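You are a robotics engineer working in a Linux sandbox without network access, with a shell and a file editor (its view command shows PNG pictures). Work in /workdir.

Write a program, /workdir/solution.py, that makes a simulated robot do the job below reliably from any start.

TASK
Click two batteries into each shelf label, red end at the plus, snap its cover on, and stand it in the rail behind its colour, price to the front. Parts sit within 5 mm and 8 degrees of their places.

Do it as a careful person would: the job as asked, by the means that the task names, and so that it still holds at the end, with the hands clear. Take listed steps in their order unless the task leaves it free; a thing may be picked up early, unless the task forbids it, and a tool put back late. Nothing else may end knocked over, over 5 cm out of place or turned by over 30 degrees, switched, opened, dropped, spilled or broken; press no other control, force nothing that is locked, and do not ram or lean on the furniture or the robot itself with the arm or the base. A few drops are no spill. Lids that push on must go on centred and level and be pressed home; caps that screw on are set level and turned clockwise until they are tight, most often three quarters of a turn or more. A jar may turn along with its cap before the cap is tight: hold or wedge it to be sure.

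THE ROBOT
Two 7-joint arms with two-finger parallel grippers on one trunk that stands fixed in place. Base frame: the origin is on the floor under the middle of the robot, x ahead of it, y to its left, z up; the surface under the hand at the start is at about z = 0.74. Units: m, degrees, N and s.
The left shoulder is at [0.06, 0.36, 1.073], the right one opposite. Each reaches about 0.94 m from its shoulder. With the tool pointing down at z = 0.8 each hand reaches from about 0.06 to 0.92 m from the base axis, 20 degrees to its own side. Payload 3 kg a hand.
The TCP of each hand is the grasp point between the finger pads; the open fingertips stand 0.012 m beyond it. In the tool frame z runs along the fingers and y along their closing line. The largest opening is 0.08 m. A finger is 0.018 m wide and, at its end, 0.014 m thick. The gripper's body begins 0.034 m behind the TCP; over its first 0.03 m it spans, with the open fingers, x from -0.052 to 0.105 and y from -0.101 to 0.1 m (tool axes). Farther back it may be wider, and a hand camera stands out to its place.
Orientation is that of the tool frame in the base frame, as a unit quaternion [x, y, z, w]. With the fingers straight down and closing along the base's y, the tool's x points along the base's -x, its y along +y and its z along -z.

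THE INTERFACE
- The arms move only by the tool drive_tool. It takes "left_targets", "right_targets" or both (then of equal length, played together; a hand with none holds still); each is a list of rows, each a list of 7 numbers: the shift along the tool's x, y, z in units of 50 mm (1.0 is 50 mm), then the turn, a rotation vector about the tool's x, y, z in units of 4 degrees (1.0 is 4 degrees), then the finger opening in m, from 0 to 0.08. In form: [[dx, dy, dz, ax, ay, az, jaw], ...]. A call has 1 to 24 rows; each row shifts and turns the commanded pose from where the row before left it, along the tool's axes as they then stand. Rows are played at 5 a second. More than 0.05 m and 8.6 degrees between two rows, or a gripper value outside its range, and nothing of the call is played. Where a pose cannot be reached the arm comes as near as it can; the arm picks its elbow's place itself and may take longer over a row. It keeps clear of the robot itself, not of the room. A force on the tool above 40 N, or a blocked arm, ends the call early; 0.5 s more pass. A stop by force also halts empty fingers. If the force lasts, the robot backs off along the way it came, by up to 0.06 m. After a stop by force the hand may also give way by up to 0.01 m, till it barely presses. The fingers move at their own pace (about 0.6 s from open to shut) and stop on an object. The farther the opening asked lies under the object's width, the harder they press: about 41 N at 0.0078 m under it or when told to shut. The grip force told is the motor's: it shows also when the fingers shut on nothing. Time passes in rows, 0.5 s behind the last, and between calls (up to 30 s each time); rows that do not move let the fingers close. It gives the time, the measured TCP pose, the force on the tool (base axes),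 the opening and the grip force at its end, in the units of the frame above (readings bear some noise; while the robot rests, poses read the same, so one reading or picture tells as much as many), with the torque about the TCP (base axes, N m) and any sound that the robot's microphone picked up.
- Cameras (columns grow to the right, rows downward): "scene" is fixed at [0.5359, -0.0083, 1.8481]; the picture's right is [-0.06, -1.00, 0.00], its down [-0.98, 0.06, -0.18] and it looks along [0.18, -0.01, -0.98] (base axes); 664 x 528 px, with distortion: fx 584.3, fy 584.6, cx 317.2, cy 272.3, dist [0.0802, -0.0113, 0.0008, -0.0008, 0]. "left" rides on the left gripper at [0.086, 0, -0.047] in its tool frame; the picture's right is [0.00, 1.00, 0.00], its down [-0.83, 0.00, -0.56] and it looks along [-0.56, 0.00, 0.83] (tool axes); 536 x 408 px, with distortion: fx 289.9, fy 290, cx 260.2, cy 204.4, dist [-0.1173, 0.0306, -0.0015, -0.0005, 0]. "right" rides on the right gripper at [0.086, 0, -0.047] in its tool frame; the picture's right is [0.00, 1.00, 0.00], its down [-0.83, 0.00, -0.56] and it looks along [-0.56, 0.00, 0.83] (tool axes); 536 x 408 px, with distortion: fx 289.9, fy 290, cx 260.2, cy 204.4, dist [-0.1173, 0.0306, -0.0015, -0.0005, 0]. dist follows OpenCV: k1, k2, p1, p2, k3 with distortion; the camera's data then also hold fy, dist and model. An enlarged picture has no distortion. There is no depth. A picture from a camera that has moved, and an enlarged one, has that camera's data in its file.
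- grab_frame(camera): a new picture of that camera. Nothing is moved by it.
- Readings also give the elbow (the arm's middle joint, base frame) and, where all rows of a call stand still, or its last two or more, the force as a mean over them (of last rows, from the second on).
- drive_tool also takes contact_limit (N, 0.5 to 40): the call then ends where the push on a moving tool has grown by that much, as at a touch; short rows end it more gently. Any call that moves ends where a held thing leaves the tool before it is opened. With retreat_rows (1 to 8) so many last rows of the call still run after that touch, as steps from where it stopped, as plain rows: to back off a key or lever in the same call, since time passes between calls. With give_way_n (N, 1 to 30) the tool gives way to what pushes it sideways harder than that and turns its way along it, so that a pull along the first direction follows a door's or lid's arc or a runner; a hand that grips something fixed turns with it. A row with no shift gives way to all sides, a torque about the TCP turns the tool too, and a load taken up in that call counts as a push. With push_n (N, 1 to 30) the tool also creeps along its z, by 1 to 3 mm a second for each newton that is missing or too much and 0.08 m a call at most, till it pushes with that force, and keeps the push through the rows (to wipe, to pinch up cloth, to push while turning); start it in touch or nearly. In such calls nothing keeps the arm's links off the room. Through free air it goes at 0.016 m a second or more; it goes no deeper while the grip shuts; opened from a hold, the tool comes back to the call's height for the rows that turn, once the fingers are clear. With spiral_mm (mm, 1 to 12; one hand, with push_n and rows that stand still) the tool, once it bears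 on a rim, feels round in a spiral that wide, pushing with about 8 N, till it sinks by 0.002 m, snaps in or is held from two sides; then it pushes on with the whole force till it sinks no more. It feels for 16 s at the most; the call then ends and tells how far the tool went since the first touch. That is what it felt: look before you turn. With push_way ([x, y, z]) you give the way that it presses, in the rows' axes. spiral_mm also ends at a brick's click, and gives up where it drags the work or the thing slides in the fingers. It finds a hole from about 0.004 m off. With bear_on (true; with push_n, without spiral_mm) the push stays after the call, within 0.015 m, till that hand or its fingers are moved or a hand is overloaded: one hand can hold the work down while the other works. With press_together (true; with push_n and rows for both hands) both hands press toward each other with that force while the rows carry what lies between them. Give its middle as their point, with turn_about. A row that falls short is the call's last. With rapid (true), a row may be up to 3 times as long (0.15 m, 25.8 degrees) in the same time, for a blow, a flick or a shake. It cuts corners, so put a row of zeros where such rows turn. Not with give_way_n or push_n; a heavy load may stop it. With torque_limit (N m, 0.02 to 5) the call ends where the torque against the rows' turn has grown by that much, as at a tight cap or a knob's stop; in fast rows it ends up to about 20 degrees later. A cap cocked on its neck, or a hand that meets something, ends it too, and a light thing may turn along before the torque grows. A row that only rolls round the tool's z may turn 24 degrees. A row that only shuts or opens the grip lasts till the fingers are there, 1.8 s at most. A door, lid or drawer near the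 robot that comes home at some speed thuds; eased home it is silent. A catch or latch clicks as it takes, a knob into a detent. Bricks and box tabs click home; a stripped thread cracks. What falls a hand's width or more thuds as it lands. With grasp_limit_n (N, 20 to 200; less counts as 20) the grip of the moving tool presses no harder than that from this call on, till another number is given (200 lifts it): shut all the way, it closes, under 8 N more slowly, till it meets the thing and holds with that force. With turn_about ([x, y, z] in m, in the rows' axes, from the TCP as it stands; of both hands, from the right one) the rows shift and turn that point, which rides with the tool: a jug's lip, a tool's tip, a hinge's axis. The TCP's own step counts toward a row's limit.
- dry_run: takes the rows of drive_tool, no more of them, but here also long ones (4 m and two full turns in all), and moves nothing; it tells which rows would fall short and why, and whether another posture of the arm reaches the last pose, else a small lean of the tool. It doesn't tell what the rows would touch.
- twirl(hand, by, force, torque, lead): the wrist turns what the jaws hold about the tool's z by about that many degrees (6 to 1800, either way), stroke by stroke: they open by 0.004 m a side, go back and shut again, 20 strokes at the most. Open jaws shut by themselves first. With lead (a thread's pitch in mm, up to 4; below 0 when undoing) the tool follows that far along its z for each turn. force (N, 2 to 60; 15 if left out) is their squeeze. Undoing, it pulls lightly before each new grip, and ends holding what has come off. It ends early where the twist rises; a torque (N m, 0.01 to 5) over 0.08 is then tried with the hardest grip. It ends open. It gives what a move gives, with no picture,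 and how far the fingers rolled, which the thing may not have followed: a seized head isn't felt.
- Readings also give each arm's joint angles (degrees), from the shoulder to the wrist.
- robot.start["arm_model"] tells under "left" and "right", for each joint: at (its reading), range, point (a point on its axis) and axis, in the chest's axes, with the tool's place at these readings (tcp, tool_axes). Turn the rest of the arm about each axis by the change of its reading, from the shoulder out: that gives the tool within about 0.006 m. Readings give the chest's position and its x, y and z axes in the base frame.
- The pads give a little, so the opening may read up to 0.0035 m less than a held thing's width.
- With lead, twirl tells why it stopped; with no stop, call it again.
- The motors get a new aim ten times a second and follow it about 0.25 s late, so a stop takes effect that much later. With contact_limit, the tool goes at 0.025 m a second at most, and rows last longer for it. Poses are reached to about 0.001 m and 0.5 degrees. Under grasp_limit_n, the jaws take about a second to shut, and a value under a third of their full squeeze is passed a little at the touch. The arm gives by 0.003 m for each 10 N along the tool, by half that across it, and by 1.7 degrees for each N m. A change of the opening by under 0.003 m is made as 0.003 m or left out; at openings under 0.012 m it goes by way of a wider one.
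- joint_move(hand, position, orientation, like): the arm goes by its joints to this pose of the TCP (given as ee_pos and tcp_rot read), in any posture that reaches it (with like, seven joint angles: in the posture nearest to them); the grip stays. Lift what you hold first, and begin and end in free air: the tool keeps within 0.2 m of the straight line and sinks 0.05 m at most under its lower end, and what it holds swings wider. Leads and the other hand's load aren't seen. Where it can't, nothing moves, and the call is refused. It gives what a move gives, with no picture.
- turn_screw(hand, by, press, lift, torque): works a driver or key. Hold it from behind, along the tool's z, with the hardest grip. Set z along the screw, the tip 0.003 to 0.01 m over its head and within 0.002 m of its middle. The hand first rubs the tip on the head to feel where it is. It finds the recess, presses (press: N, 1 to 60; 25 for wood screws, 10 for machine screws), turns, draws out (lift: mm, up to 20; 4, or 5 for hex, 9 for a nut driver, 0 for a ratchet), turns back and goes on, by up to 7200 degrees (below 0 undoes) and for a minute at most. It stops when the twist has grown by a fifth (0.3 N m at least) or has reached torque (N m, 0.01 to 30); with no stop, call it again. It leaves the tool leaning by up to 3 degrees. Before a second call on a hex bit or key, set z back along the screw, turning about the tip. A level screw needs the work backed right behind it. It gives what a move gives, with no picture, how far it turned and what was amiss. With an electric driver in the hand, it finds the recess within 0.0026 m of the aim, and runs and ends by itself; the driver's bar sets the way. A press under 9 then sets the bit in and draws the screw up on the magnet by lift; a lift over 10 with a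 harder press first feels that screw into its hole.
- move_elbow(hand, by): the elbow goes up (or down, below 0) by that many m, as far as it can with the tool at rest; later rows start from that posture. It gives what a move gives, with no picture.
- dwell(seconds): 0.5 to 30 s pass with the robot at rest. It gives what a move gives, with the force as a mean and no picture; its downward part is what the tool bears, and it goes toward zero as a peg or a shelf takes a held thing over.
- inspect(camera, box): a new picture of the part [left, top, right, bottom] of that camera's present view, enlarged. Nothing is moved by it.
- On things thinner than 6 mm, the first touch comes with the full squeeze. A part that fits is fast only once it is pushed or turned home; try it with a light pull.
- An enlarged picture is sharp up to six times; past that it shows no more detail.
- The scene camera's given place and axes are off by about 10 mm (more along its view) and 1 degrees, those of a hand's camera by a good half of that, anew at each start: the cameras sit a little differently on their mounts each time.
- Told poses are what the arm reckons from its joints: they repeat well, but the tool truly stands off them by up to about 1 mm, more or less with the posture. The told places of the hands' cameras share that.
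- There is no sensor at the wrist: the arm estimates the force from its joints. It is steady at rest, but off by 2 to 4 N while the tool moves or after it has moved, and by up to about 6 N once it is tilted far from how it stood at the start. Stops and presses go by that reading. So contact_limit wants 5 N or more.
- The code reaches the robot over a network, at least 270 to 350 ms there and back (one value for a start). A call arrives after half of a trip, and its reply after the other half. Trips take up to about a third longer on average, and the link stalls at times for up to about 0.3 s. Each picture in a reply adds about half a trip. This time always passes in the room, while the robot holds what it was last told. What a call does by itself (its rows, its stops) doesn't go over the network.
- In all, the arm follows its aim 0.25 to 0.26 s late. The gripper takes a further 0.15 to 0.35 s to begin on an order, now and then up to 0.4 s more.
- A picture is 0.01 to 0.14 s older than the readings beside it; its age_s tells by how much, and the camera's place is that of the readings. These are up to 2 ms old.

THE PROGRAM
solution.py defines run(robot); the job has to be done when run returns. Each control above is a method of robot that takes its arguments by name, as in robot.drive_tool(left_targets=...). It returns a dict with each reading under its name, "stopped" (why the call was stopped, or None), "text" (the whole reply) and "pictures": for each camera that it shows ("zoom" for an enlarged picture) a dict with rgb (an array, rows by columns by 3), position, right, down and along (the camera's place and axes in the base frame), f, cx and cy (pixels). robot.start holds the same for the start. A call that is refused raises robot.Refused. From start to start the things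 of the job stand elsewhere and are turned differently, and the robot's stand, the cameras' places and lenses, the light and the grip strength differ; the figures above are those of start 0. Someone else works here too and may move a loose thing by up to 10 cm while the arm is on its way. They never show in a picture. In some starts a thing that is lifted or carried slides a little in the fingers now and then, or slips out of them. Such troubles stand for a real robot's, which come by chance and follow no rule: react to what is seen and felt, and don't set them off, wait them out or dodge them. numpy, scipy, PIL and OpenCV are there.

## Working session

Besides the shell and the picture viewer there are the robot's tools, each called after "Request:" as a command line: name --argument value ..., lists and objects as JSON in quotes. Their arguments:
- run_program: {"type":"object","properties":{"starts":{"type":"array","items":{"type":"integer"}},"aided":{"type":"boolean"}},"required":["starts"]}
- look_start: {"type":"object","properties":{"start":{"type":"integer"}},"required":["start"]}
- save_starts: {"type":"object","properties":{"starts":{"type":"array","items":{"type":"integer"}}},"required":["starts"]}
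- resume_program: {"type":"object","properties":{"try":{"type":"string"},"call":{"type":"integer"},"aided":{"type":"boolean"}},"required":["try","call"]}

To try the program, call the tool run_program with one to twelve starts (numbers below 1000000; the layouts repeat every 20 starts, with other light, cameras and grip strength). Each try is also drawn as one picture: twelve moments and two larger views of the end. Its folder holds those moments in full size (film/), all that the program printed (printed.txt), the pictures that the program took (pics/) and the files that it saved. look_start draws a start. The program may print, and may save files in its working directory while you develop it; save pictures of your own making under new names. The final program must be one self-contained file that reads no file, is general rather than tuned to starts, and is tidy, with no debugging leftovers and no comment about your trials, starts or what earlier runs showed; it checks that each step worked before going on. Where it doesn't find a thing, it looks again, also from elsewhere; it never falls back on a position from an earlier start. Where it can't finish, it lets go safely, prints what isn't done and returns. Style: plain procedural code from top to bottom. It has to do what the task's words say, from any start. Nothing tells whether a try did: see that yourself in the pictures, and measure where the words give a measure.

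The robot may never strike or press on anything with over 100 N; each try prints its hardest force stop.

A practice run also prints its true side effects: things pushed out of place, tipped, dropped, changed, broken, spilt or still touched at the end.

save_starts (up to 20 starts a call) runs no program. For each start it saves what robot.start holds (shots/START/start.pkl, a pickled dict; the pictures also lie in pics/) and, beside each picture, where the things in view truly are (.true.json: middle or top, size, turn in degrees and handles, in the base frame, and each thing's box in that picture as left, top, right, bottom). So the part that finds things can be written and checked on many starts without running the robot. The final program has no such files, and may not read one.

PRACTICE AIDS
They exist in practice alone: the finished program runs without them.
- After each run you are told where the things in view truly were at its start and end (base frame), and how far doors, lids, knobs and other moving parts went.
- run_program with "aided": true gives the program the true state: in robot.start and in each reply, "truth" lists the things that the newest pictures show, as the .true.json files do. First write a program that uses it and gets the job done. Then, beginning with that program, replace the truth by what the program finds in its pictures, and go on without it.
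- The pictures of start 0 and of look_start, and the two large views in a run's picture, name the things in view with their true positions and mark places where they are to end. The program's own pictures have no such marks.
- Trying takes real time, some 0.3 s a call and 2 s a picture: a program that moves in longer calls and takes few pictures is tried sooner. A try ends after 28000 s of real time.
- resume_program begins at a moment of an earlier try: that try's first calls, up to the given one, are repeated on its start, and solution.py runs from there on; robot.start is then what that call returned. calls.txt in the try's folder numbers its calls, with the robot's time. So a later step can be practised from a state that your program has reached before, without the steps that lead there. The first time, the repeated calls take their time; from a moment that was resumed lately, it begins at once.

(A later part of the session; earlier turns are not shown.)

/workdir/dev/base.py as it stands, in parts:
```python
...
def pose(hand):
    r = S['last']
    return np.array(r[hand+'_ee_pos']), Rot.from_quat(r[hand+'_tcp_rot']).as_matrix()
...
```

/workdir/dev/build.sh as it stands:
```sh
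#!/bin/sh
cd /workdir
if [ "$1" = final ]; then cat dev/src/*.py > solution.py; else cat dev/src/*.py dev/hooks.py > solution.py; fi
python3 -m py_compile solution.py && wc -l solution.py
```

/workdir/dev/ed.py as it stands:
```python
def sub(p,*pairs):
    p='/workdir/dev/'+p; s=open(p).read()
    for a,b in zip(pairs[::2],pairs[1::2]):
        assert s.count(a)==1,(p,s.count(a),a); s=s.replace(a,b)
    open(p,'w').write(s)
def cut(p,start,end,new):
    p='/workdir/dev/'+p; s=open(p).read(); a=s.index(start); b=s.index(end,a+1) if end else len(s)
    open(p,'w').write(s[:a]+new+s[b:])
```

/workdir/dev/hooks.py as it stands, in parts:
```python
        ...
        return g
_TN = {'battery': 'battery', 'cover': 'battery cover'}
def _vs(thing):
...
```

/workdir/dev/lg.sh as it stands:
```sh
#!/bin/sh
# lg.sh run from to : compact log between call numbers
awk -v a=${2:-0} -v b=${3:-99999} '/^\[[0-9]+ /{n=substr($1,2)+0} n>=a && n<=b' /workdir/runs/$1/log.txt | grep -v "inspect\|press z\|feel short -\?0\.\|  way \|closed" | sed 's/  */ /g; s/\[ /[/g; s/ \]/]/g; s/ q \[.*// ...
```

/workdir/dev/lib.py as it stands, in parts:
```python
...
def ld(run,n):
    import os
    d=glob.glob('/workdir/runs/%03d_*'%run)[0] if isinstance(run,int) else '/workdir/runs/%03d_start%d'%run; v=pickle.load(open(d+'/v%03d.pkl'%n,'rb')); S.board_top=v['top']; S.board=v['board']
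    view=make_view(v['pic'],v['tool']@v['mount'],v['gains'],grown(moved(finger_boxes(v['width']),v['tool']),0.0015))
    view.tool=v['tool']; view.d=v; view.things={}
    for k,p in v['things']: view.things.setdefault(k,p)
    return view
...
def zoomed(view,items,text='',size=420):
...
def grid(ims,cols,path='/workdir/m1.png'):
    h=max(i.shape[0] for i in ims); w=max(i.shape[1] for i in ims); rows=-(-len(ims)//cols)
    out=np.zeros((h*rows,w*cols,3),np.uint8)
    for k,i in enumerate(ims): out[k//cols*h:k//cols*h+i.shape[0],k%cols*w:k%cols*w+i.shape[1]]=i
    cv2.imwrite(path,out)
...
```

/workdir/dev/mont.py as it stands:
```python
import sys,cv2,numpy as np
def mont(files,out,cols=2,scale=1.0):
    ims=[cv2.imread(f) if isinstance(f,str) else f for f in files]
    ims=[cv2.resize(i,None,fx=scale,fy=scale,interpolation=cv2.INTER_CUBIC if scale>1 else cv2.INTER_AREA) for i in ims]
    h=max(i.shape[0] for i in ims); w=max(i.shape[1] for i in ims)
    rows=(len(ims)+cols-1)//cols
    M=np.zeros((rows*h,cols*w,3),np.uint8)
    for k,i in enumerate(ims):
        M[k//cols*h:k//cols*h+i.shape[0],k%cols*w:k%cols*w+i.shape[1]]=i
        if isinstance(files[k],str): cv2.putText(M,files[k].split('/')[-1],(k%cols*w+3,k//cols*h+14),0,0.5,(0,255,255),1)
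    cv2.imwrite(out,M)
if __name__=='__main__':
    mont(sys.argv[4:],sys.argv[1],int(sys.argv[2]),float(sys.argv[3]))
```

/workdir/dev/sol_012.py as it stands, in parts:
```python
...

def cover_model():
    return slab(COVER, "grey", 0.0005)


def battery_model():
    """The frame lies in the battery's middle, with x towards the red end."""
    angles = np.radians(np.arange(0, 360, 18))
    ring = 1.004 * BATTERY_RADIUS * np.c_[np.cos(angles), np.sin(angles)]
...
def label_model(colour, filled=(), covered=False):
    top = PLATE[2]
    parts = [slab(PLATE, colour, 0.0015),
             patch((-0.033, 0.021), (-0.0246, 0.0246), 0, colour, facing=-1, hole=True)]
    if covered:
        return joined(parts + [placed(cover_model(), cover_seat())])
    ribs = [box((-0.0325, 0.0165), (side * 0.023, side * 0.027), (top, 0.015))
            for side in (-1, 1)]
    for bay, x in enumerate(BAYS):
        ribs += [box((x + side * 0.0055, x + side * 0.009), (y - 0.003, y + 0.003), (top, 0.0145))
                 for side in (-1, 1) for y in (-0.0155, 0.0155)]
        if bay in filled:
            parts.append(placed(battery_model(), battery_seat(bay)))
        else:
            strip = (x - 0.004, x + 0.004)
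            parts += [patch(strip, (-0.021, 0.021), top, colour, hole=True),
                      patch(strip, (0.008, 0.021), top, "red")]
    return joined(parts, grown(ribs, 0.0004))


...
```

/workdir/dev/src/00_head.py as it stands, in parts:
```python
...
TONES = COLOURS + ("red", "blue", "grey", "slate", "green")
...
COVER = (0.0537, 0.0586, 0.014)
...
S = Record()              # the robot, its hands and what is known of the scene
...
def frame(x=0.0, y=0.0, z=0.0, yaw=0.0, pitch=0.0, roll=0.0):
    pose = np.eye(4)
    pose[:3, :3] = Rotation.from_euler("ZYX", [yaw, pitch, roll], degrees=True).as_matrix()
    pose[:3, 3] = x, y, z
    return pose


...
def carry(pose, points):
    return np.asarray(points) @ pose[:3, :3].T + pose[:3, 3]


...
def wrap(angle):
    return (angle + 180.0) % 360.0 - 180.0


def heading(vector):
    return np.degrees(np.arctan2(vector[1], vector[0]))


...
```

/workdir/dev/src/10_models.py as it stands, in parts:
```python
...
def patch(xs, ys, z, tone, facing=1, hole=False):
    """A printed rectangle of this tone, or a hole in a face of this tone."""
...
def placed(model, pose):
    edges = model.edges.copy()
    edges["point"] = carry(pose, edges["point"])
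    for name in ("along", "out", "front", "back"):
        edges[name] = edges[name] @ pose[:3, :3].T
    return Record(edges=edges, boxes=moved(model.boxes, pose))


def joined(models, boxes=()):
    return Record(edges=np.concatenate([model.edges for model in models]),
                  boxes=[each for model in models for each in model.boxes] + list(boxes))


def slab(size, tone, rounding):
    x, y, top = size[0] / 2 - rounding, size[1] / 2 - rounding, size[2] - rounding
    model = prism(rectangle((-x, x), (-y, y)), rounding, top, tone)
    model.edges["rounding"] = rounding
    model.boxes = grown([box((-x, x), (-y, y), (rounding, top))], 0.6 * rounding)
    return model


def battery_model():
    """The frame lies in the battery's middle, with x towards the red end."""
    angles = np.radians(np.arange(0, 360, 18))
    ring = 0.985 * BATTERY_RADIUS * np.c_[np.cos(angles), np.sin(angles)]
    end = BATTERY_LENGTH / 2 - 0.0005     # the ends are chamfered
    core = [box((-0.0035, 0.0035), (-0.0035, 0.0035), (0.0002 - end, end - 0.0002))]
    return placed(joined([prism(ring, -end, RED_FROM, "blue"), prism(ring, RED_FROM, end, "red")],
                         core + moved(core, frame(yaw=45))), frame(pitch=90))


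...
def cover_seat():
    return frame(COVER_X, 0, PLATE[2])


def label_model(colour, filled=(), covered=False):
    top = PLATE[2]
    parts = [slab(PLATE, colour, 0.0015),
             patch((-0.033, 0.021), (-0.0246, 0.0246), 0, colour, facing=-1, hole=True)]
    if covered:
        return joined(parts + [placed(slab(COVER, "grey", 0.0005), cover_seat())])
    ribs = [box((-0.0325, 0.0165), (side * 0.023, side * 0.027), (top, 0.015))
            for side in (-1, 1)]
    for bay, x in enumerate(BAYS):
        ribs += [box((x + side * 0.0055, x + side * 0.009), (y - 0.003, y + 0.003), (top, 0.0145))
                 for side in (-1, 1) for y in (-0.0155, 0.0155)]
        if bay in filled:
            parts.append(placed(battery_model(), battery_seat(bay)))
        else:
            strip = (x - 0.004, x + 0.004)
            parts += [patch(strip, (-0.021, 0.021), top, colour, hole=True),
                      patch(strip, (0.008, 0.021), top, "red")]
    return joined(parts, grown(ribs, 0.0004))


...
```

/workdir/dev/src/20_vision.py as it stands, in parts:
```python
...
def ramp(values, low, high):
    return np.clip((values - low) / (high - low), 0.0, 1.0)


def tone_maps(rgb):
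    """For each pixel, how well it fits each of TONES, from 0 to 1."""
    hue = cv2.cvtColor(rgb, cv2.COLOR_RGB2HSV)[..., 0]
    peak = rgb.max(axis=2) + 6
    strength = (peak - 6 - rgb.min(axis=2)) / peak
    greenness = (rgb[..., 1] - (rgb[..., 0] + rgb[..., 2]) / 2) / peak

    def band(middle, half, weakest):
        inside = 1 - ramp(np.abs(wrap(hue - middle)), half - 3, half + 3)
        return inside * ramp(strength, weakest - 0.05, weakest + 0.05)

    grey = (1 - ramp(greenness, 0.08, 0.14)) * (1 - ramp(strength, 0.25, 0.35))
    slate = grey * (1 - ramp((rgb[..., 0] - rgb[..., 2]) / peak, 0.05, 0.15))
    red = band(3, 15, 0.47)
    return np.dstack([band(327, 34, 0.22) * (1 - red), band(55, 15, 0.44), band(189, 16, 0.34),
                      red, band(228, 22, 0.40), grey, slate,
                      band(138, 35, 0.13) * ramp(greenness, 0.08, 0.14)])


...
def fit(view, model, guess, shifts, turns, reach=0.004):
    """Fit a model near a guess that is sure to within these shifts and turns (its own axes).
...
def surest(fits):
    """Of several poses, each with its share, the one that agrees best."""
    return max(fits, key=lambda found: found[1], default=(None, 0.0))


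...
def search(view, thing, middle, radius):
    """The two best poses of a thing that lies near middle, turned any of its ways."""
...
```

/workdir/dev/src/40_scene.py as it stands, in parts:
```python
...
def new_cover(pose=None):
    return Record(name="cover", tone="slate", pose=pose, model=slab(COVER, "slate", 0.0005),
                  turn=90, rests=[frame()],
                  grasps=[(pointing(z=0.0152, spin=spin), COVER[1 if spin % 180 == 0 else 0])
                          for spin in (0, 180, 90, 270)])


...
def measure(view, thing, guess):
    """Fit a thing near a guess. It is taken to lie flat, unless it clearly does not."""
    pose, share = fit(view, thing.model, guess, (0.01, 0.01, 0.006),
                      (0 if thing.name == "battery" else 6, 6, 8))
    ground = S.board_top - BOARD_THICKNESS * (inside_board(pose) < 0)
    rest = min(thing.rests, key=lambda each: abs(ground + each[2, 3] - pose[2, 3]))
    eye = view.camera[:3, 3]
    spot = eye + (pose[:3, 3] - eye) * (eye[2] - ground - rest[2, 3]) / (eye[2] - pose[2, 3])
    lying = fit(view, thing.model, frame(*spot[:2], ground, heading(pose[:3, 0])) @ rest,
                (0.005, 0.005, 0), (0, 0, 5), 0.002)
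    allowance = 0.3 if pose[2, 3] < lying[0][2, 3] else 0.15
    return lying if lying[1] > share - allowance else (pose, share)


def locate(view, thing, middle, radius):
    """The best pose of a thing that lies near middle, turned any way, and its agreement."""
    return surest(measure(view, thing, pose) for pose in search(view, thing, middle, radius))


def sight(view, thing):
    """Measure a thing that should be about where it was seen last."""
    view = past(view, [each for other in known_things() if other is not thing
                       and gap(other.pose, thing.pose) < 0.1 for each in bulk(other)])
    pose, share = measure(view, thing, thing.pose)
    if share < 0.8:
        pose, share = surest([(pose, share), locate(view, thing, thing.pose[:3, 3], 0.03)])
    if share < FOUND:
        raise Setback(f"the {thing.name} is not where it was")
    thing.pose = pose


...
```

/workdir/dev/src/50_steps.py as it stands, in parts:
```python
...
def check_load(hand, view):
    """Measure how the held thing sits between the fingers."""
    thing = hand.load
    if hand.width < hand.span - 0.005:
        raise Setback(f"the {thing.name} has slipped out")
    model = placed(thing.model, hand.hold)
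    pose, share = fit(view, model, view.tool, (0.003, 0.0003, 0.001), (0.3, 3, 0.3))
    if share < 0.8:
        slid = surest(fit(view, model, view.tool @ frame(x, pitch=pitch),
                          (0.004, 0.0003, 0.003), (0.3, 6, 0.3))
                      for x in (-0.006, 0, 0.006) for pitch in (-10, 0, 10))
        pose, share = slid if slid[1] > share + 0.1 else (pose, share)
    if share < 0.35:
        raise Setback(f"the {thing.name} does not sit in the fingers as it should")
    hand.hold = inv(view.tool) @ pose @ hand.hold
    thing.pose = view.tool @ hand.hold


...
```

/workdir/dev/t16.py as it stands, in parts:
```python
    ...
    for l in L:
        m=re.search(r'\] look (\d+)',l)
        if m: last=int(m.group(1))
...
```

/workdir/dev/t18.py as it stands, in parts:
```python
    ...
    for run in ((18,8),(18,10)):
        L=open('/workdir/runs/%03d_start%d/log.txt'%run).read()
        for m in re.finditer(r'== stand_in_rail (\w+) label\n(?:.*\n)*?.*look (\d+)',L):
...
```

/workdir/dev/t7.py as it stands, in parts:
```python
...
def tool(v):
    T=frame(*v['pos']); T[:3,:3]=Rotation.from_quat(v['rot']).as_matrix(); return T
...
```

```bash
cd /workdir/dev; cat > t19.py <<'EOF'
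exec(open('lib.py').read())
cases=[]
for run,ns,ref in (((18,8),[3,4,22,23,67,68,71,72,75,76,80],40),((18,10),[3,4],30),((12,0),[3,4],30),((12,13),[3,4],30)):
    for n in range(ref,ref+30):
        w=ld(run,n)
        if w.d['hand']=='right': break
    for n in ns:
        v=ld(run,n)
        if v.d['hand']!='right': continue
        for t in v.d['truth']:
            if t['name']=='battery cover' and t['centre'][2]<0.758 and abs(t['centre'][1]-v.tool[1,3])<0.2: cases.append((run,n,w.d['mount'],w.d['top'],w.d['board'],t))
import re
for run in ((18,8),(18,10),(12,0),(12,13)):
    last=0
    for l in open('/workdir/runs/%03d_start%d/log.txt'%run):
        m=re.search(r'\] look (\d+)',l)
        if m: last=int(m.group(1))
        if 'sight cover' in l:
            v=ld(run,last); ts=[t for t in v.d['truth'] if t['name']=='battery cover' and t['centre'][2]<0.758]
            if ts: cases.append((run,last,v.d['mount'],v.d['top'],v.d['board'],min(ts,key=lambda t:norm(t['centre']-v.tool[:3,3]))))
def slate(rgb,g0,g1,w0,w1):
    peak=rgb.max(2)+6; g=(rgb[...,1]-(rgb[...,0]+rgb[...,2])/2)/peak; w=(rgb[...,0]-rgb[...,2])/peak; s=(peak-6-rgb.min(2))/peak
    return (1-ramp(g,g0,g1))*(1-ramp(w,w0,w1))*(1-ramp(s,0.25,0.35))
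hx,hy=COVER[0]/2,COVER[1]/2
top=joined([patch((-hx,hx),(-hy,hy),COVER[2],'slate')],slab(COVER,'grey',0.0005).boxes)
V={'A':(slab(COVER,'slate',0.0005),(.08,.14,.05,.15)),'B':(top,(.02,.06,-.04,.04)),'B2':(top,(.03,.07,0,.1)),'D':(slab(COVER,'slate',0.0005),(.11,.16,.12,.2))}
ims=[]
for run,n,mount,tp,board,t in cases:
    v=ld(run,n); v.camera=v.tool@mount; S.board_top=tp; S.board=board; out=[]
    for k,(m,p) in V.items():
        v.tones[...,TONES.index('slate')]=slate(v.rgb,*p); c=new_cover(); c.model=m
        q,s=locate(v,c,np.array(t['centre'])+(0.006,-0.005,0),0.025)
        if q is None: out.append('%s none'%k); continue
        e=(carry(q,(0,0,.007))-t['centre'])*1000; out.append('%s %.2f %4.1f %4.1f %3.0f'%(k,s,norm(e[:2]),e[2],wrap(2*(heading(q[:3,0])-t['yaw']-90))/2))
    print(run[1],n,'|'.join(out))
EOF
python3 t19.py
```

```text
8 3 A 0.84  2.7  0.6  -0|B 0.96  3.6  0.6  -0|B2 0.98  3.7  0.6   0|D 0.88  2.8  0.6  -0
8 3 A 0.97  2.1  0.6   0|B 1.00  2.4  0.6   0|B2 0.95  2.4  0.6   0|D 1.00  2.0  0.6   0
8 4 A 1.00  0.8  0.6  -1|B 0.97  1.4  0.6  -1|B2 0.97  1.5  0.6  -1|D 1.00  1.0  0.6  -1
8 4 A 0.64  1.5  0.6   1|B 0.95  8.5  8.2 -86|B2 0.92  1.6  0.6  -0|D 0.81  1.2  0.6   0
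8 4 A 0.98  1.2  0.6  -0|B 1.00  0.5  0.6  -0|B2 1.00  0.5  0.6  -0|D 0.99  1.2  0.6  -0
8 68 A 0.90  0.7  0.6   1|B 0.95  4.3  4.2 -86|B2 0.94  3.7  3.5 -85|D 0.92  0.7  0.6   1
8 72 A 0.78  1.3  0.6   0|B 0.93  1.6  0.6   0|B2 0.93  1.7  0.6   0|D 0.91  1.3  0.6   1
8 76 A 0.68  1.1  0.6   0|B 0.98  1.1  0.6  -0|B2 0.98  1.1  0.6  -0|D 0.85  1.0  0.6  -0
8 80 A 0.88  0.7  0.6   1|B 0.95  1.0  0.6   0|B2 0.97  4.4  4.4 -85|D 0.92  0.7  0.6   1
10 3 A 0.87  4.3  0.1  -0|B 0.97 11.1  5.9  87|B2 0.97 11.2  6.1  87|D 0.99  4.6  0.1  -0
10 3 A 0.93 16.2 -13.4 -89|B 0.95  2.3  0.1  -0|B2 0.95  2.4  0.1  -0|D 0.90  1.8  0.1  -1
10 3 A 0.84  2.5  0.9  84|B 1.00  1.6  0.1  -0|B2 1.00  1.6  0.1  -0|D 0.86  2.9  1.8  84
10 4 A 0.58  3.9  0.1   0|B 1.00 13.2  7.6 -87|B2 1.00 13.7  8.0 -87|D 0.81  4.3  0.1  -1
10 4 A 0.99 10.2 -9.8   1|B 0.76  2.6  0.1  -0|B2 0.75  2.6  0.1  -1|D 0.92  8.9 -9.0   1
10 4 A 1.00  7.3 -13.0   1|B 1.00  1.5  0.1   0|B2 1.00  1.5  0.1   0|D 0.98  6.2 -11.5   1
0 3 A 0.95  4.5  6.8  88|B 0.97 16.2 10.4 -90|B2 1.00 16.2 10.5 -90|D 0.88  1.3 -0.3  86
0 3 A 0.74  3.1 -0.3  -0|B 1.00  3.2 -0.3  -0|B2 1.00  3.2 -0.3  -0|D 0.91  3.1 -0.3  -0
0 4 A 0.99  1.3 -0.3  -0|B 0.97  2.1 -0.3  -1|B2 0.97  2.2 -0.3  -1|D 1.00  1.4 -0.3  -0
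0 4 A 0.99  0.9 -0.3  -1|B 1.00  1.4 -0.3  -0|B2 1.00  1.6 -0.3  -0|D 0.99  0.9 -0.3  -1
0 4 A 0.99  6.3 -9.4   1|B 1.00  0.1 -0.3  -0|B2 1.00  0.2 -0.3  -0|D 0.82  0.8 -0.3  -0
13 3 A 1.00  3.2 -0.1  -0|B 0.95  5.4 -0.1   2|B2 0.86 16.3  4.0  88|D 1.00  3.3 -0.1  -0
13 3 A 0.99  2.5 -0.1  -1|B 1.00  2.4 -0.1   0|B2 0.98  2.4 -0.1   0|D 1.00  2.4 -0.1  -1
13 4 A 1.00  2.9 -0.1  -0|B 0.98  3.7 -0.1  -1|B2 0.97 22.5 12.1  90|D 1.00  3.0 -0.1  -0
13 4 A 0.77  4.7  2.8 -87|B 1.00  2.2 -0.1  -1|B2 1.00  2.2 -0.1  -1|D 0.74  1.9 -0.1  -1
13 4 A 0.98  1.1 -0.1  -0|B 1.00  1.3 -0.1  -0|B2 1.00  1.3 -0.1  -0|D 0.98  1.1 -0.1  -1
8 32 A 0.97  1.0  0.6   0|B 0.99  0.9  0.6   0|B2 0.99  0.9  0.6   0|D 0.97  1.0  0.6   0
8 48 A 0.97  1.0  0.6  -0|B 0.99  1.1  0.6  -0|B2 0.99  1.1  0.6  -0|D 0.97  1.0  0.6  -0
8 49 A 1.00  1.1  0.6  -0|B 0.89  1.1  0.6  -1|B2 0.86  0.9  0.6  -1|D 1.00  1.1  0.6  -0
10 25 A 1.00  0.1  0.1  -0|B 1.00  0.1  0.1   0|B2 1.00  0.1  0.1   0|D 0.97  0.2  0.1   0
10 41 A 1.00  0.1  0.1  -0|B 0.94  0.5  0.1   0|B2 0.95  0.5  0.1  -0|D 1.00  0.2  0.1  -0
10 57 A 1.00  0.4  0.1  -0|B 1.00  0.5  0.1  -0|B2 1.00  0.5  0.1  -0|D 1.00  0.5  0.1  -0
0 27 A 0.98  0.5 -0.3  -1|B 0.99  0.6 -0.3  -0|B2 0.99  0.6 -0.3  -0|D 0.96  0.5 -0.3  -1
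0 48 A 0.95  0.4 -0.3  -1|B 1.00  0.3 -0.3  -0|B2 1.00  0.3 -0.3  -0|D 0.95  0.4 -0.3  -1
0 69 A 0.99  0.7 -0.3  -1|B 0.98  0.6 -0.3  -1|B2 0.98  0.6 -0.3  -1|D 1.00  0.6 -0.3  -1
13 33 A 0.97  0.4 -0.1  -0|B 0.99  0.4 -0.1  -0|B2 0.84  0.4 -0.1  -0|D 0.96  0.4 -0.1  -0
13 66 A 0.95  0.3 -0.1  -1|B 1.00  0.2 -0.1  -1|B2 0.99  0.2 -0.1  -1|D 0.95  0.3 -0.1  -1
```

```bash
cd /workdir/dev; python3 - <<'EOF'
exec(open('/workdir/dev/ed.py').read())
sub('src/20_vision.py','''    slate = grey * (1 - ramp((rgb[..., 0] - rgb[..., 2]) / peak, 0.05, 0.15))
''','''    slate = grey * (1 - ramp(greenness, 0.025, 0.065)) * (1 - ramp(warmth, -0.03, 0.05))
''','''
    def band(middle''','''    warmth = (rgb[..., 0] - rgb[..., 2]) / peak

    def band(middle''')
sub('src/10_models.py','def battery_model():','''def cover_model():
    """A loose cover is known by its top; its sides take the tint of what it lies on."""
    x, y = COVER[0] / 2, COVER[1] / 2
    return joined([patch((-x, x), (-y, y), COVER[2], "slate")], slab(COVER, "grey", 0.0005).boxes)


def battery_model():''')
sub('src/40_scene.py','model=slab(COVER, "slate", 0.0005),\n                  turn=90, rests=[frame()],','model=cover_model(), turn=90,\n                  rests=[frame()],',
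'''    allowance = 0.3 if pose[2, 3] < lying[0][2, 3] else 0.15
    return lying if lying[1] > share - allowance else (pose, share)
''','''    return surest([lying, (pose, 0.84 * share)])
''','    if share < 0.8:\n        pose, share = surest([(pose, share), locate','    if share < 0.85:\n        pose, share = surest([(pose, share), locate')
s=open('t19.py').read()
s=s[:s.index('def slate')]+'''
for run,n,mount,tp,board,t in cases:
    v=ld(run,n); v.camera=v.tool@mount; S.board_top=tp; S.board=board; c=new_cover()
    q,s=locate(v,c,np.array(t['centre'])+(0.006,-0.005,0),0.025)
    e=(carry(q,(0,0,.007))-t['centre'])*1000; print(run[1],n,'%.2f %4.1f %4.1f %3.0f'%(s,norm(e[:2]),e[2],wrap(2*(heading(q[:3,0])-t['yaw']-90))/2),end=' | ')
print(); ims=[]
for run in ((18,8),(18,10),(12,0),(12,13)):
    for l in open('/workdir/runs/%03d_start%d/log.txt'%run):
        m=re.search(r'\\] look (\\d+)',l)
        if m: last=int(m.group(1))
        if 'load cover' in l:
            v=ld(run,last); o=[]
            for m in (slab(COVER,'grey',0.0005),cover_model()):
                p,s=fit(v,placed(m,v.d['hold']),v.tool,(0.003,0.0003,0.001),(0.3,3,0.3)); o+=[six(inv(v.tool)@p).round(1),round(s,2)]
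            print(run,last,*o); ims.append(zoomed(v,[(m,p@v.d['hold'])],'',300))
grid(ims[:8],4)
'''
open('t19.py','w').write(s)
EOF
python3 t19.py
```

```text
8 3 0.98  3.6  0.6   0 | 8 3 0.98  2.4  0.6   0 | 8 4 0.97  1.4  0.6  -1 | 8 4 0.93  1.6  0.6  -0 | 8 4 1.00  0.5  0.6  -0 | 8 68 0.95  1.1  0.6   0 | 8 72 0.94  1.6  0.6   0 | 8 76 0.98  1.1  0.6  -0 | 8 80 0.95  1.0  0.6   0 | 10 3 0.93  3.4  0.1  -0 | 10 3 0.95  2.3  0.1  -0 | 10 3 1.00  1.6  0.1  -0 | 10 4 0.97  3.9  0.1   0 | 10 4 0.84  3.2 -7.0  -1 | 10 4 1.00  1.5  0.1   0 | 0 3 0.95  4.9 -0.3  -0 | 0 3 1.00  3.2 -0.3  -0 | 0 4 0.97  2.2 -0.3  -1 | 0 4 1.00  1.5 -0.3  -0 | 0 4 1.00  0.2 -0.3  -0 | 13 3 0.93  5.9 -0.1   2 | 13 3 1.00  2.4 -0.1   0 | 13 4 0.95  3.8 -0.1  -1 | 13 4 1.00  2.2 -0.1  -1 | 13 4 1.00  1.3 -0.1  -0 | 8 32 0.99  0.9  0.6   0 | 8 48 0.98  1.1  0.6  -0 | 8 49 0.90  1.0  0.6  -1 | 10 25 1.00  0.1  0.1   0 | 10 41 0.94  0.5  0.1  -0 | 10 57 1.00  0.5  0.1  -0 | 0 27 0.99  0.6 -0.3  -0 | 0 48 1.00  0.3 -0.3  -0 | 0 69 0.98  0.6 -0.3  -1 | 13 33 0.95  0.4 -0.1  -0 | 13 66 0.99  0.2 -0.1  -1 | 
(18, 8) 33 [ 0.4 -0.2 -0.   0.1  0.6 -0.1] 0.91 [ 0.1 -0.2  0.6  0.   0.1 -0. ] 0.64
(18, 8) 50 [-1.  -0.2 -0.2  0.2  1.4 -0.1] 0.88 [-1.1 -0.3  0.6  0.1  0.3 -0. ] 0.6
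(18, 10) 26 [ 0.2  0.   0.6 -0.1  0.9  0.1] 0.89 [ 1.  -0.1  1.2 -0.  -0.6  0.1] 0.97
(18, 10) 42 [-0.1  0.   0.1 -0.1  0.9 -0. ] 0.87 [ 0.4 -0.1  0.7 -0.1 -0.2  0. ] 0.73
(18, 10) 58 [-0.1 -0.   0.1  0.   1.   0. ] 0.88 [ 0.4  0.   0.7 -0.  -0.3  0. ] 0.79
(12, 0) 28 [ 1.4 -0.1  0.2  0.1  0.7 -0. ] 0.9 [ 1.1 -0.1  0.7  0.   0.3 -0. ] 0.6
(12, 0) 49 [-0.2 -0.1  0.1 -0.   0.9  0.1] 0.83 [-0.5 -0.1  0.8 -0.1 -0.   0.1] 0.58
(12, 0) 70 [-0.5 -0.   0.1  0.1  1.3 -0.1] 0.54 [-0.2  0.   0.8  0.1 -0.1 -0. ] 0.53
(12, 13) 34 [-0.1 -0.1 -0.   0.   0.5  0.1] 0.92 [-0.3 -0.1  0.5  0.1  0.2  0.1] 0.59
(12, 13) 67 [-0.5 -0.1 -0.4 -0.   0.9 -0. ] 0.67 [-0.7  0.   0.5 -0.1 -0.  -0.1] 0.58
```

View /workdir/m1.png

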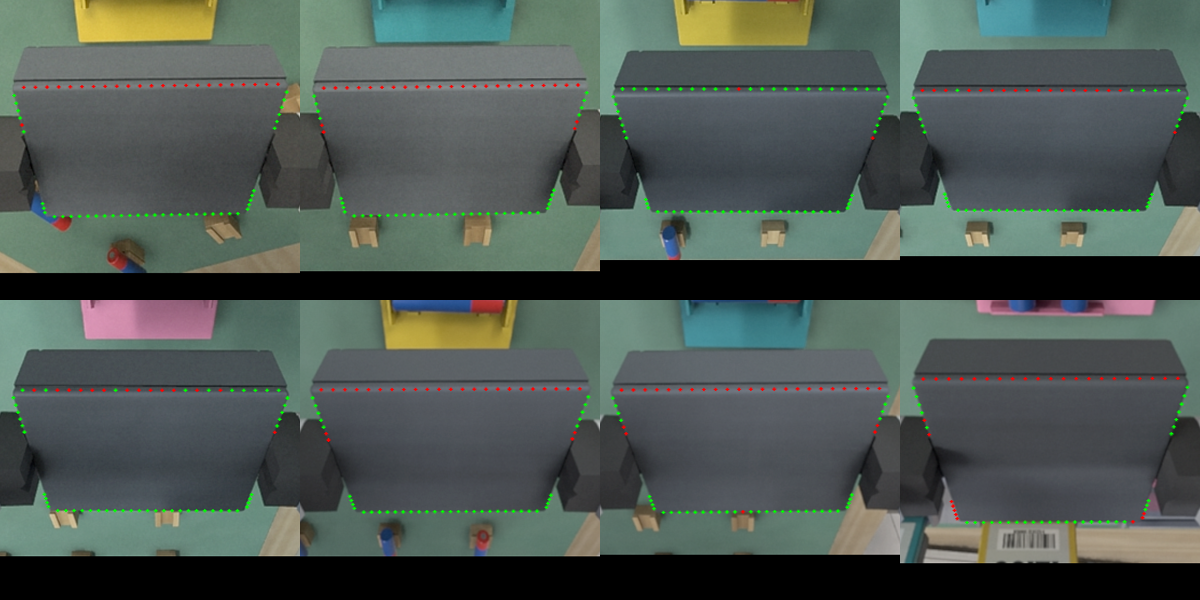

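```bash
cd /workdir/dev; python3 - <<'EOF'
exec(open('/workdir/dev/ed.py').read())
sub('src/10_models.py','''def cover_model():
    """A loose cover is known by its top; its sides take the tint of what it lies on."""
    x, y = COVER[0] / 2, COVER[1] / 2
    return joined([patch((-x, x), (-y, y), COVER[2], "slate")], slab(COVER, "grey", 0.0005).boxes)
''','''def cover_model():
    return slab(COVER, "grey", 0.0005)


def cover_top_model():
    """A lying cover is known by its top; its sides take the tint of what it lies on."""
    x, y = COVER[0] / 2, COVER[1] / 2
    return joined([patch((-x, x), (-y, y), COVER[2], "slate")], cover_model().boxes)
''','placed(slab(COVER, "grey", 0.0005), cover_seat())','placed(cover_model(), cover_seat())')
sub('src/40_scene.py','model=cover_model(), turn=90,','model=cover_top_model(), turn=90,')
sub('src/50_steps.py','    model = placed(thing.model, hand.hold)\n','    model = placed(cover_model() if thing.name == "cover" else thing.model, hand.hold)\n')
EOF
python3 t18.py 2>&1 | cut -c1-260 | head -7; sh build.sh
```

```text
(18, 8) (1, 2, 3, 4) cal 17.5s ('teal', 'yellow', 'pink') batt 6 labels [True, True, True] covers [[443.0, -358.0, 749.0, 0.0], [604.0, -351.0, 749.0, 76.0], [522.0, -510.0, 749.0, -58.0]] rail [ 601.54 -100.8   761.14    0.68]
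(18, 10) (1, 2, 3, 4) cal 18.5s ('teal', 'yellow', 'pink') batt 6 labels [True, True, True] covers [[542.0, -359.0, 748.0, -0.0], [618.0, -399.0, 748.0, -92.0], [720.0, -359.0, 748.0, -0.0]] rail [ 699.45 -101.36  760.62    0.05]
(12, 0) (1, 2, 3, 4) cal 23.5s ('teal', 'yellow', 'pink') batt 6 labels [True, True, True] covers [[640.0, -358.0, 748.0, -0.0], [732.0, -460.0, 748.0, -0.0], [824.0, -379.0, 748.0, -45.0]] rail [ 801.73 -100.51  760.22   -0.44]
(12, 13) (1, 2, 3, 4) cal 15.2s ('teal', 'yellow', 'pink') batt 6 labels [True, True, True] covers [[491.0, -360.0, 748.0, 0.0], [565.0, -468.0, 748.0, -84.0], [670.0, -362.0, 748.0, -1.0]] rail [ 650.01 -101.48  760.42   -0.25]
(18, 8) range(65, 69) cal 14.1s ('teal', 'yellow', 'pink') batt 0 labels [True, True, True] covers [[522.0, -510.0, 749.0, -58.0]] rail [600.6  -99.46 761.14   0.56]
(18, 8) range(69, 73) cal 9.1s ('teal', 'yellow', 'pink') batt 0 labels [True, True, True] covers [[522.0, -510.0, 749.0, -58.0]] rail [601.71 -98.86 761.14   0.18]
(18, 8) range(73, 77) cal 9.1s ('teal', 'yellow', 'pink') batt 0 labels [True, True, True] covers [[522.0, -510.0, 749.0, -58.0]] rail [601.21 -98.99 761.14   0.46]
1355 solution.py
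```

Request:
run_program --starts '[0,11,15,19]' --aided true

```text
start 0: the program ran to its end; ended at 766 s after 406 calls; force stops 0; side effects: none; picture: runs/019_start0/film.png
truly, at the start (base frame, m): shelf label middle [0.699, -0.201, 0.755], turned 154.0 degrees; shelf label middle [0.7, 0.026, 0.755], turned 81.0 degrees; shelf label middle [0.686, -0.1, 0.755], turned 90.0 degrees; battery middle [0.813, 0.26, 0.761], turned -90.0 degrees; battery middle [0.813, 0.16, 0.761], turned 90.0 degrees; battery cover middle [0.826, -0.377, 0.755], turned 46.0 degrees; battery middle [0.733, 0.26, 0.761], turned 90.0 degrees; battery middle [0.733, 0.16, 0.761], turned -90.0 degrees; battery cover middle [0.733, -0.46, 0.755], turned -90.0 degrees; battery middle [0.653, 0.26, 0.761], turned -90.0 degrees; battery middle [0.653, 0.16, 0.761], turned 90.0 degrees; battery cover middle [0.643, -0.36, 0.755], turned -90.0 degrees; green kit board middle [0.733, -0.1, 0.749], turned -90.0 degrees; label rail middle [0.828, -0.1, 0.761], turned -90.0 degrees
truly, at the end (base frame, m): shelf label middle [0.833, -0.006, 0.798], turned 90.0 degrees; shelf label middle [0.833, -0.1, 0.798], turned 90.0 degrees; shelf label middle [0.833, -0.194, 0.798], turned 90.0 degrees; battery middle [0.84, -0.006, 0.816], turned 90.0 degrees; battery middle [0.839, -0.006, 0.795], turned 90.0 degrees; battery cover middle [0.841, -0.006, 0.806], turned 90.0 degrees; battery middle [0.839, -0.194, 0.795], turned 90.0 degrees; battery middle [0.84, -0.194, 0.816], turned 90.0 degrees; battery cover middle [0.841, -0.194, 0.806], turned -90.0 degrees; battery middle [0.839, -0.1, 0.795], turned 90.0 degrees; battery middle [0.84, -0.1, 0.816],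 turned 90.0 degrees; battery cover middle [0.841, -0.1, 0.806], turned -90.0 degrees
calls 406 looks 67 time 765.7 cpu 61

start 11: the program ran to its end; ended at 1022 s after 476 calls; force stops 0; side effects: none; picture: runs/019_start11/film.png
truly, at the start (base frame, m): shelf label middle [0.586, -0.36, 0.755], turned 90.0 degrees; shelf label middle [0.589, -0.162, 0.755], turned 167.0 degrees; shelf label middle [0.601, -0.25, 0.755], turned 86.0 degrees; battery middle [0.713, 0.11, 0.761], turned -90.0 degrees; battery middle [0.713, 0.01, 0.761], turned 90.0 degrees; battery cover middle [0.723, -0.51, 0.755], turned -90.0 degrees; battery middle [0.633, 0.11, 0.761], turned 90.0 degrees; battery middle [0.633, 0.01, 0.761], turned -90.0 degrees; battery cover middle [0.641, -0.586, 0.755], turned -131.0 degrees; battery middle [0.553, 0.11, 0.761], turned -90.0 degrees; battery middle [0.553, 0.01, 0.761], turned 90.0 degrees; battery cover middle [0.543, -0.51, 0.755], turned -90.0 degrees; green kit board middle [0.633, -0.25, 0.749], turned -90.0 degrees; label rail middle [0.728, -0.25, 0.761], turned -90.0 degrees; shelf label leaflet middle [0.956, -0.318, 0.873], turned -99.0 degrees
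truly, at the end (base frame, m): shelf label middle [0.564, -0.17, 0.755], turned 180.0 degrees; shelf label middle [0.734, -0.251, 0.798], turned 90.0 degrees; shelf label middle [0.734, -0.345, 0.798], turned 90.0 degrees; battery middle [0.564, -0.189, 0.761], turned -180.0 degrees; battery cover middle [0.742, -0.345, 0.805], turned -90.0 degrees; battery middle [0.672, -0.099, 0.753], turned 125.0 degrees; battery cover middle [0.641, -0.586, 0.755], turned -132.0 degrees; battery cover middle [0.742, -0.251, 0.806], turned -90.0 degrees; green kit board middle [0.634, -0.25, 0.749], turned -90.0 degrees; label rail middle [0.729, -0.25, 0.761], turned -90.0 degrees
Looking again: the right arm was stopped on its way.
Looking again: the teal label is not where it was.
Looking again: the teal label is not where it was.
Looking again: the teal label is not where it was.
Looking again: the teal label is not where it was.
Looking again: the teal label is not where it was.
Looking again: the left arm was stopped on its way.
Looking again: no hand can take the battery.
Looking again: no hand can take the battery.
Looking again: no hand can take the battery.
Looking again: no hand can take the battery.
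Looking again: no hand can take the battery.
Not done: the pink label has 1 batteries and no cover, and does not stand in the rail.
calls 476 looks 104 time 1021.6 cpu 158

start 15: the program ran to its end; ended at 794 s after 404 calls; force stops 0; side effects: none; picture: runs/019_start15/film.png
truly, at the start (base frame, m): shelf label middle [0.686, -0.21, 0.755], turned 90.0 degrees; shelf label middle [0.681, -0.004, 0.755], turned -92.0 degrees; shelf label middle [0.705, -0.103, 0.755], turned 140.0 degrees; battery middle [0.813, 0.26, 0.761], turned -90.0 degrees; battery middle [0.813, 0.16, 0.761], turned 90.0 degrees; battery cover middle [0.823, -0.36, 0.755], turned -90.0 degrees; battery middle [0.733, 0.26, 0.761], turned 90.0 degrees; battery middle [0.733, 0.16, 0.761], turned -90.0 degrees; battery cover middle [0.723, -0.396, 0.755], turned -9.0 degrees; battery middle [0.653, 0.26, 0.761], turned -90.0 degrees; battery middle [0.653, 0.16, 0.761], turned 90.0 degrees; battery cover middle [0.643, -0.36, 0.755], turned -90.0 degrees; green kit board middle [0.733, -0.1, 0.749], turned -90.0 degrees; label rail middle [0.828, -0.1, 0.761], turned -90.0 degrees
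truly, at the end (base frame, m): shelf label middle [0.833, -0.005, 0.798], turned 90.0 degrees; shelf label middle [0.833, -0.099, 0.798], turned 90.0 degrees; shelf label middle [0.833, -0.195, 0.798], turned 90.0 degrees; battery middle [0.84, -0.005, 0.816], turned 90.0 degrees; battery middle [0.839, -0.005, 0.795], turned 90.0 degrees; battery cover middle [0.841, -0.005, 0.805], turned -90.0 degrees; battery middle [0.838, -0.195, 0.795], turned 90.0 degrees; battery middle [0.839, -0.099, 0.795], turned 90.0 degrees; battery cover middle [0.841, -0.195, 0.806], turned -90.0 degrees; battery middle [0.84, -0.195, 0.816], turned 90.0 degrees; battery middle [0.84, -0.099, 0.816], turned 90.0 degrees; battery cover middle [0.841, -0.099, 0.805], turned -90.0 degrees
calls 404 looks 67 time 793.9 cpu 65

start 19: the program ran to its end; ended at 819 s after 426 calls; force stops 0; side effects: none; picture: runs/019_start19/film.png
truly, at the start (base frame, m): shelf label middle [0.686, -0.26, 0.755], turned 90.0 degrees; shelf label middle [0.7, -0.066, 0.755], turned -178.0 degrees; shelf label middle [0.686, -0.15, 0.755], turned 90.0 degrees; battery middle [0.813, 0.21, 0.761], turned -90.0 degrees; battery middle [0.813, 0.11, 0.761], turned 90.0 degrees; battery cover middle [0.823, -0.41, 0.755], turned -90.0 degrees; battery middle [0.733, 0.21, 0.761], turned 90.0 degrees; battery middle [0.733, 0.11, 0.761], turned -90.0 degrees; battery cover middle [0.743, -0.539, 0.755], turned -104.0 degrees; battery middle [0.653, 0.21, 0.761], turned -90.0 degrees; battery middle [0.653, 0.11, 0.761], turned 90.0 degrees; battery cover middle [0.643, -0.41, 0.755], turned -90.0 degrees; green kit board middle [0.733, -0.15, 0.749], turned -90.0 degrees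; label rail middle [0.828, -0.15, 0.761], turned -90.0 degrees
truly, at the end (base frame, m): shelf label middle [0.833, -0.055, 0.798], turned 90.0 degrees; shelf label middle [0.833, -0.15, 0.798], turned 90.0 degrees; shelf label middle [0.833, -0.244, 0.798], turned 90.0 degrees; battery middle [0.84, -0.055, 0.816], turned 90.0 degrees; battery middle [0.839, -0.055, 0.795], turned 90.0 degrees; battery middle [0.839, -0.244, 0.795], turned 90.0 degrees; battery middle [0.84, -0.244, 0.816], turned 90.0 degrees; battery cover middle [0.841, -0.244, 0.806], turned -90.0 degrees; battery cover middle [0.841, -0.15, 0.805], turned -90.0 degrees
Looking again: the left arm was stopped on its way.
calls 426 looks 72 time 818.9 cpu 67
```

```bash
cd /workdir; for s in 11 19; do echo "--- $s"; W=260 dev/lg.sh 019_start$s | grep -B3 -A3 "SETBACK\|thud\|pop" | grep -v "^ \|== recover\|== survey" | head -90; done
```

```text
--- 11
[176 347s] look 35 right
[176 347s] sight battery [633.5 11. 761. -89.8 -0. -0.] err [-0.5 1. 0.] trueyaw -90.0 tilt 11 [0.58, 0.94, 0.94, 0.61, 0.61]
[183 360s] * drive_tool ['right_targets'] stopped in row 15 (right hand): the held thing left the tool; the commanded pose is now the measured one ['stopped in row 15 (right hand): the held thing left the tool; the commanded pose is now the measured one']
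[183 360s] !! SETBACK the right arm was stopped on its way [0.42, 0.58, 0.94, 0.94, 0.61, 0.61]
[185 366s] * joint_move [] None []
--
[264 511s] == turn_upright teal label
[266 517s] * joint_move [] None []
[268 522s] look 49 left
[268 522s] !! SETBACK the teal label is not where it was [0.64, 0.6, 0.65, 0.6, 0.49, 0.49]
[270 528s] * joint_move [] None []
--
[280 545s] == turn_upright teal label
[283 562s] look 54 left
[283 562s] !! SETBACK the teal label is not where it was [0.67, 0.64, 0.67, 0.64, 0.51, 0.49]
[285 570s] * joint_move [] None []
--
[295 587s] == turn_upright teal label
[298 606s] look 59 left
[298 606s] !! SETBACK the teal label is not where it was [0.67, 0.59, 0.67, 0.59, 0.56, 0.5]
[300 612s] * joint_move [] None []
--
[310 629s] == turn_upright teal label
[313 644s] look 64 left
[313 644s] !! SETBACK the teal label is not where it was [0.66, 0.6, 0.66, 0.59, 0.51, 0.5]
[315 650s] * joint_move [] None []
--
[325 667s] == turn_upright teal label
[328 685s] look 69 left
[328 685s] !! SETBACK the teal label is not where it was [0.65, 0.59, 0.65, 0.59, 0.5, 0.49]
[330 693s] * joint_move [] None []
--
[393 825s] look 81 left
[393 825s] sight battery [713.5 111. 761. -90.2 0. -0.] err [-0.5 1. 0.] trueyaw -90.0 tilt 11 [0.89, 0.9]
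[400 837s] * drive_tool ['left_targets'] stopped in row 11 (left hand): the held thing left the tool; the commanded pose is now the measured one ['stopped in row 11 (left hand): the held thing left the tool; the commanded pose is now the measured one']
[400 837s] !! SETBACK the left arm was stopped on its way [0.89, 0.9]
[403 847s] look 82 left
--
[431 904s] look 88 right
[431 904s] sight pink label [563.3 -170.3 747.8 89.9 0. 0.] err [-0.7 -0.3 0.3] trueyaw 180.0 tilt 0 [0.99, 0.98]
[431 904s] == add_battery pink label
[431 904s] !! SETBACK no hand can take the battery [0.99, 0.98]
[434 912s] look 89 left
--
[442 926s] == add_battery pink label
[442 926s] !! SETBACK no hand can take the battery [0.45, 0.47, 0.86, 0.86, 0.5, 0.48]
[445 942s] look 93 left
--
[453 956s] == add_battery pink label
[453 956s] !! SETBACK no hand can take the battery [0.43, 0.43, 0.89, 0.91, 0.5, 0.5]
[456 969s] look 97 left
--
[464 982s] == add_battery pink label
[464 982s] !! SETBACK no hand can take the battery [0.55, 0.52, 0.89, 0.88, 0.61, 0.64]
[467 997s] look 101 left
--
[475 1011s] == add_battery pink label
[475 1011s] !! SETBACK no hand can take the battery [0.41, 0.42, 0.84, 0.84, 0.52, 0.48]
--- 19
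[199 401s] look 38 left
[199 401s] sight battery [732.8 209.5 761.3 90.3 -0. 0.] err [-0.2 -0.5 0.3] trueyaw 90.0 tilt 11 [0.94, 0.94]
[206 412s] * drive_tool ['left_targets'] stopped in row 3 (left hand): the held thing left the tool; the commanded pose is now the measured one ['stopped in row 3 (left hand): the held thing left the tool; the commanded pose is now the measured one']
[206 412s] !! SETBACK the left arm was stopped on its way [0.94, 0.94]
[209 418s] look 39 left
```

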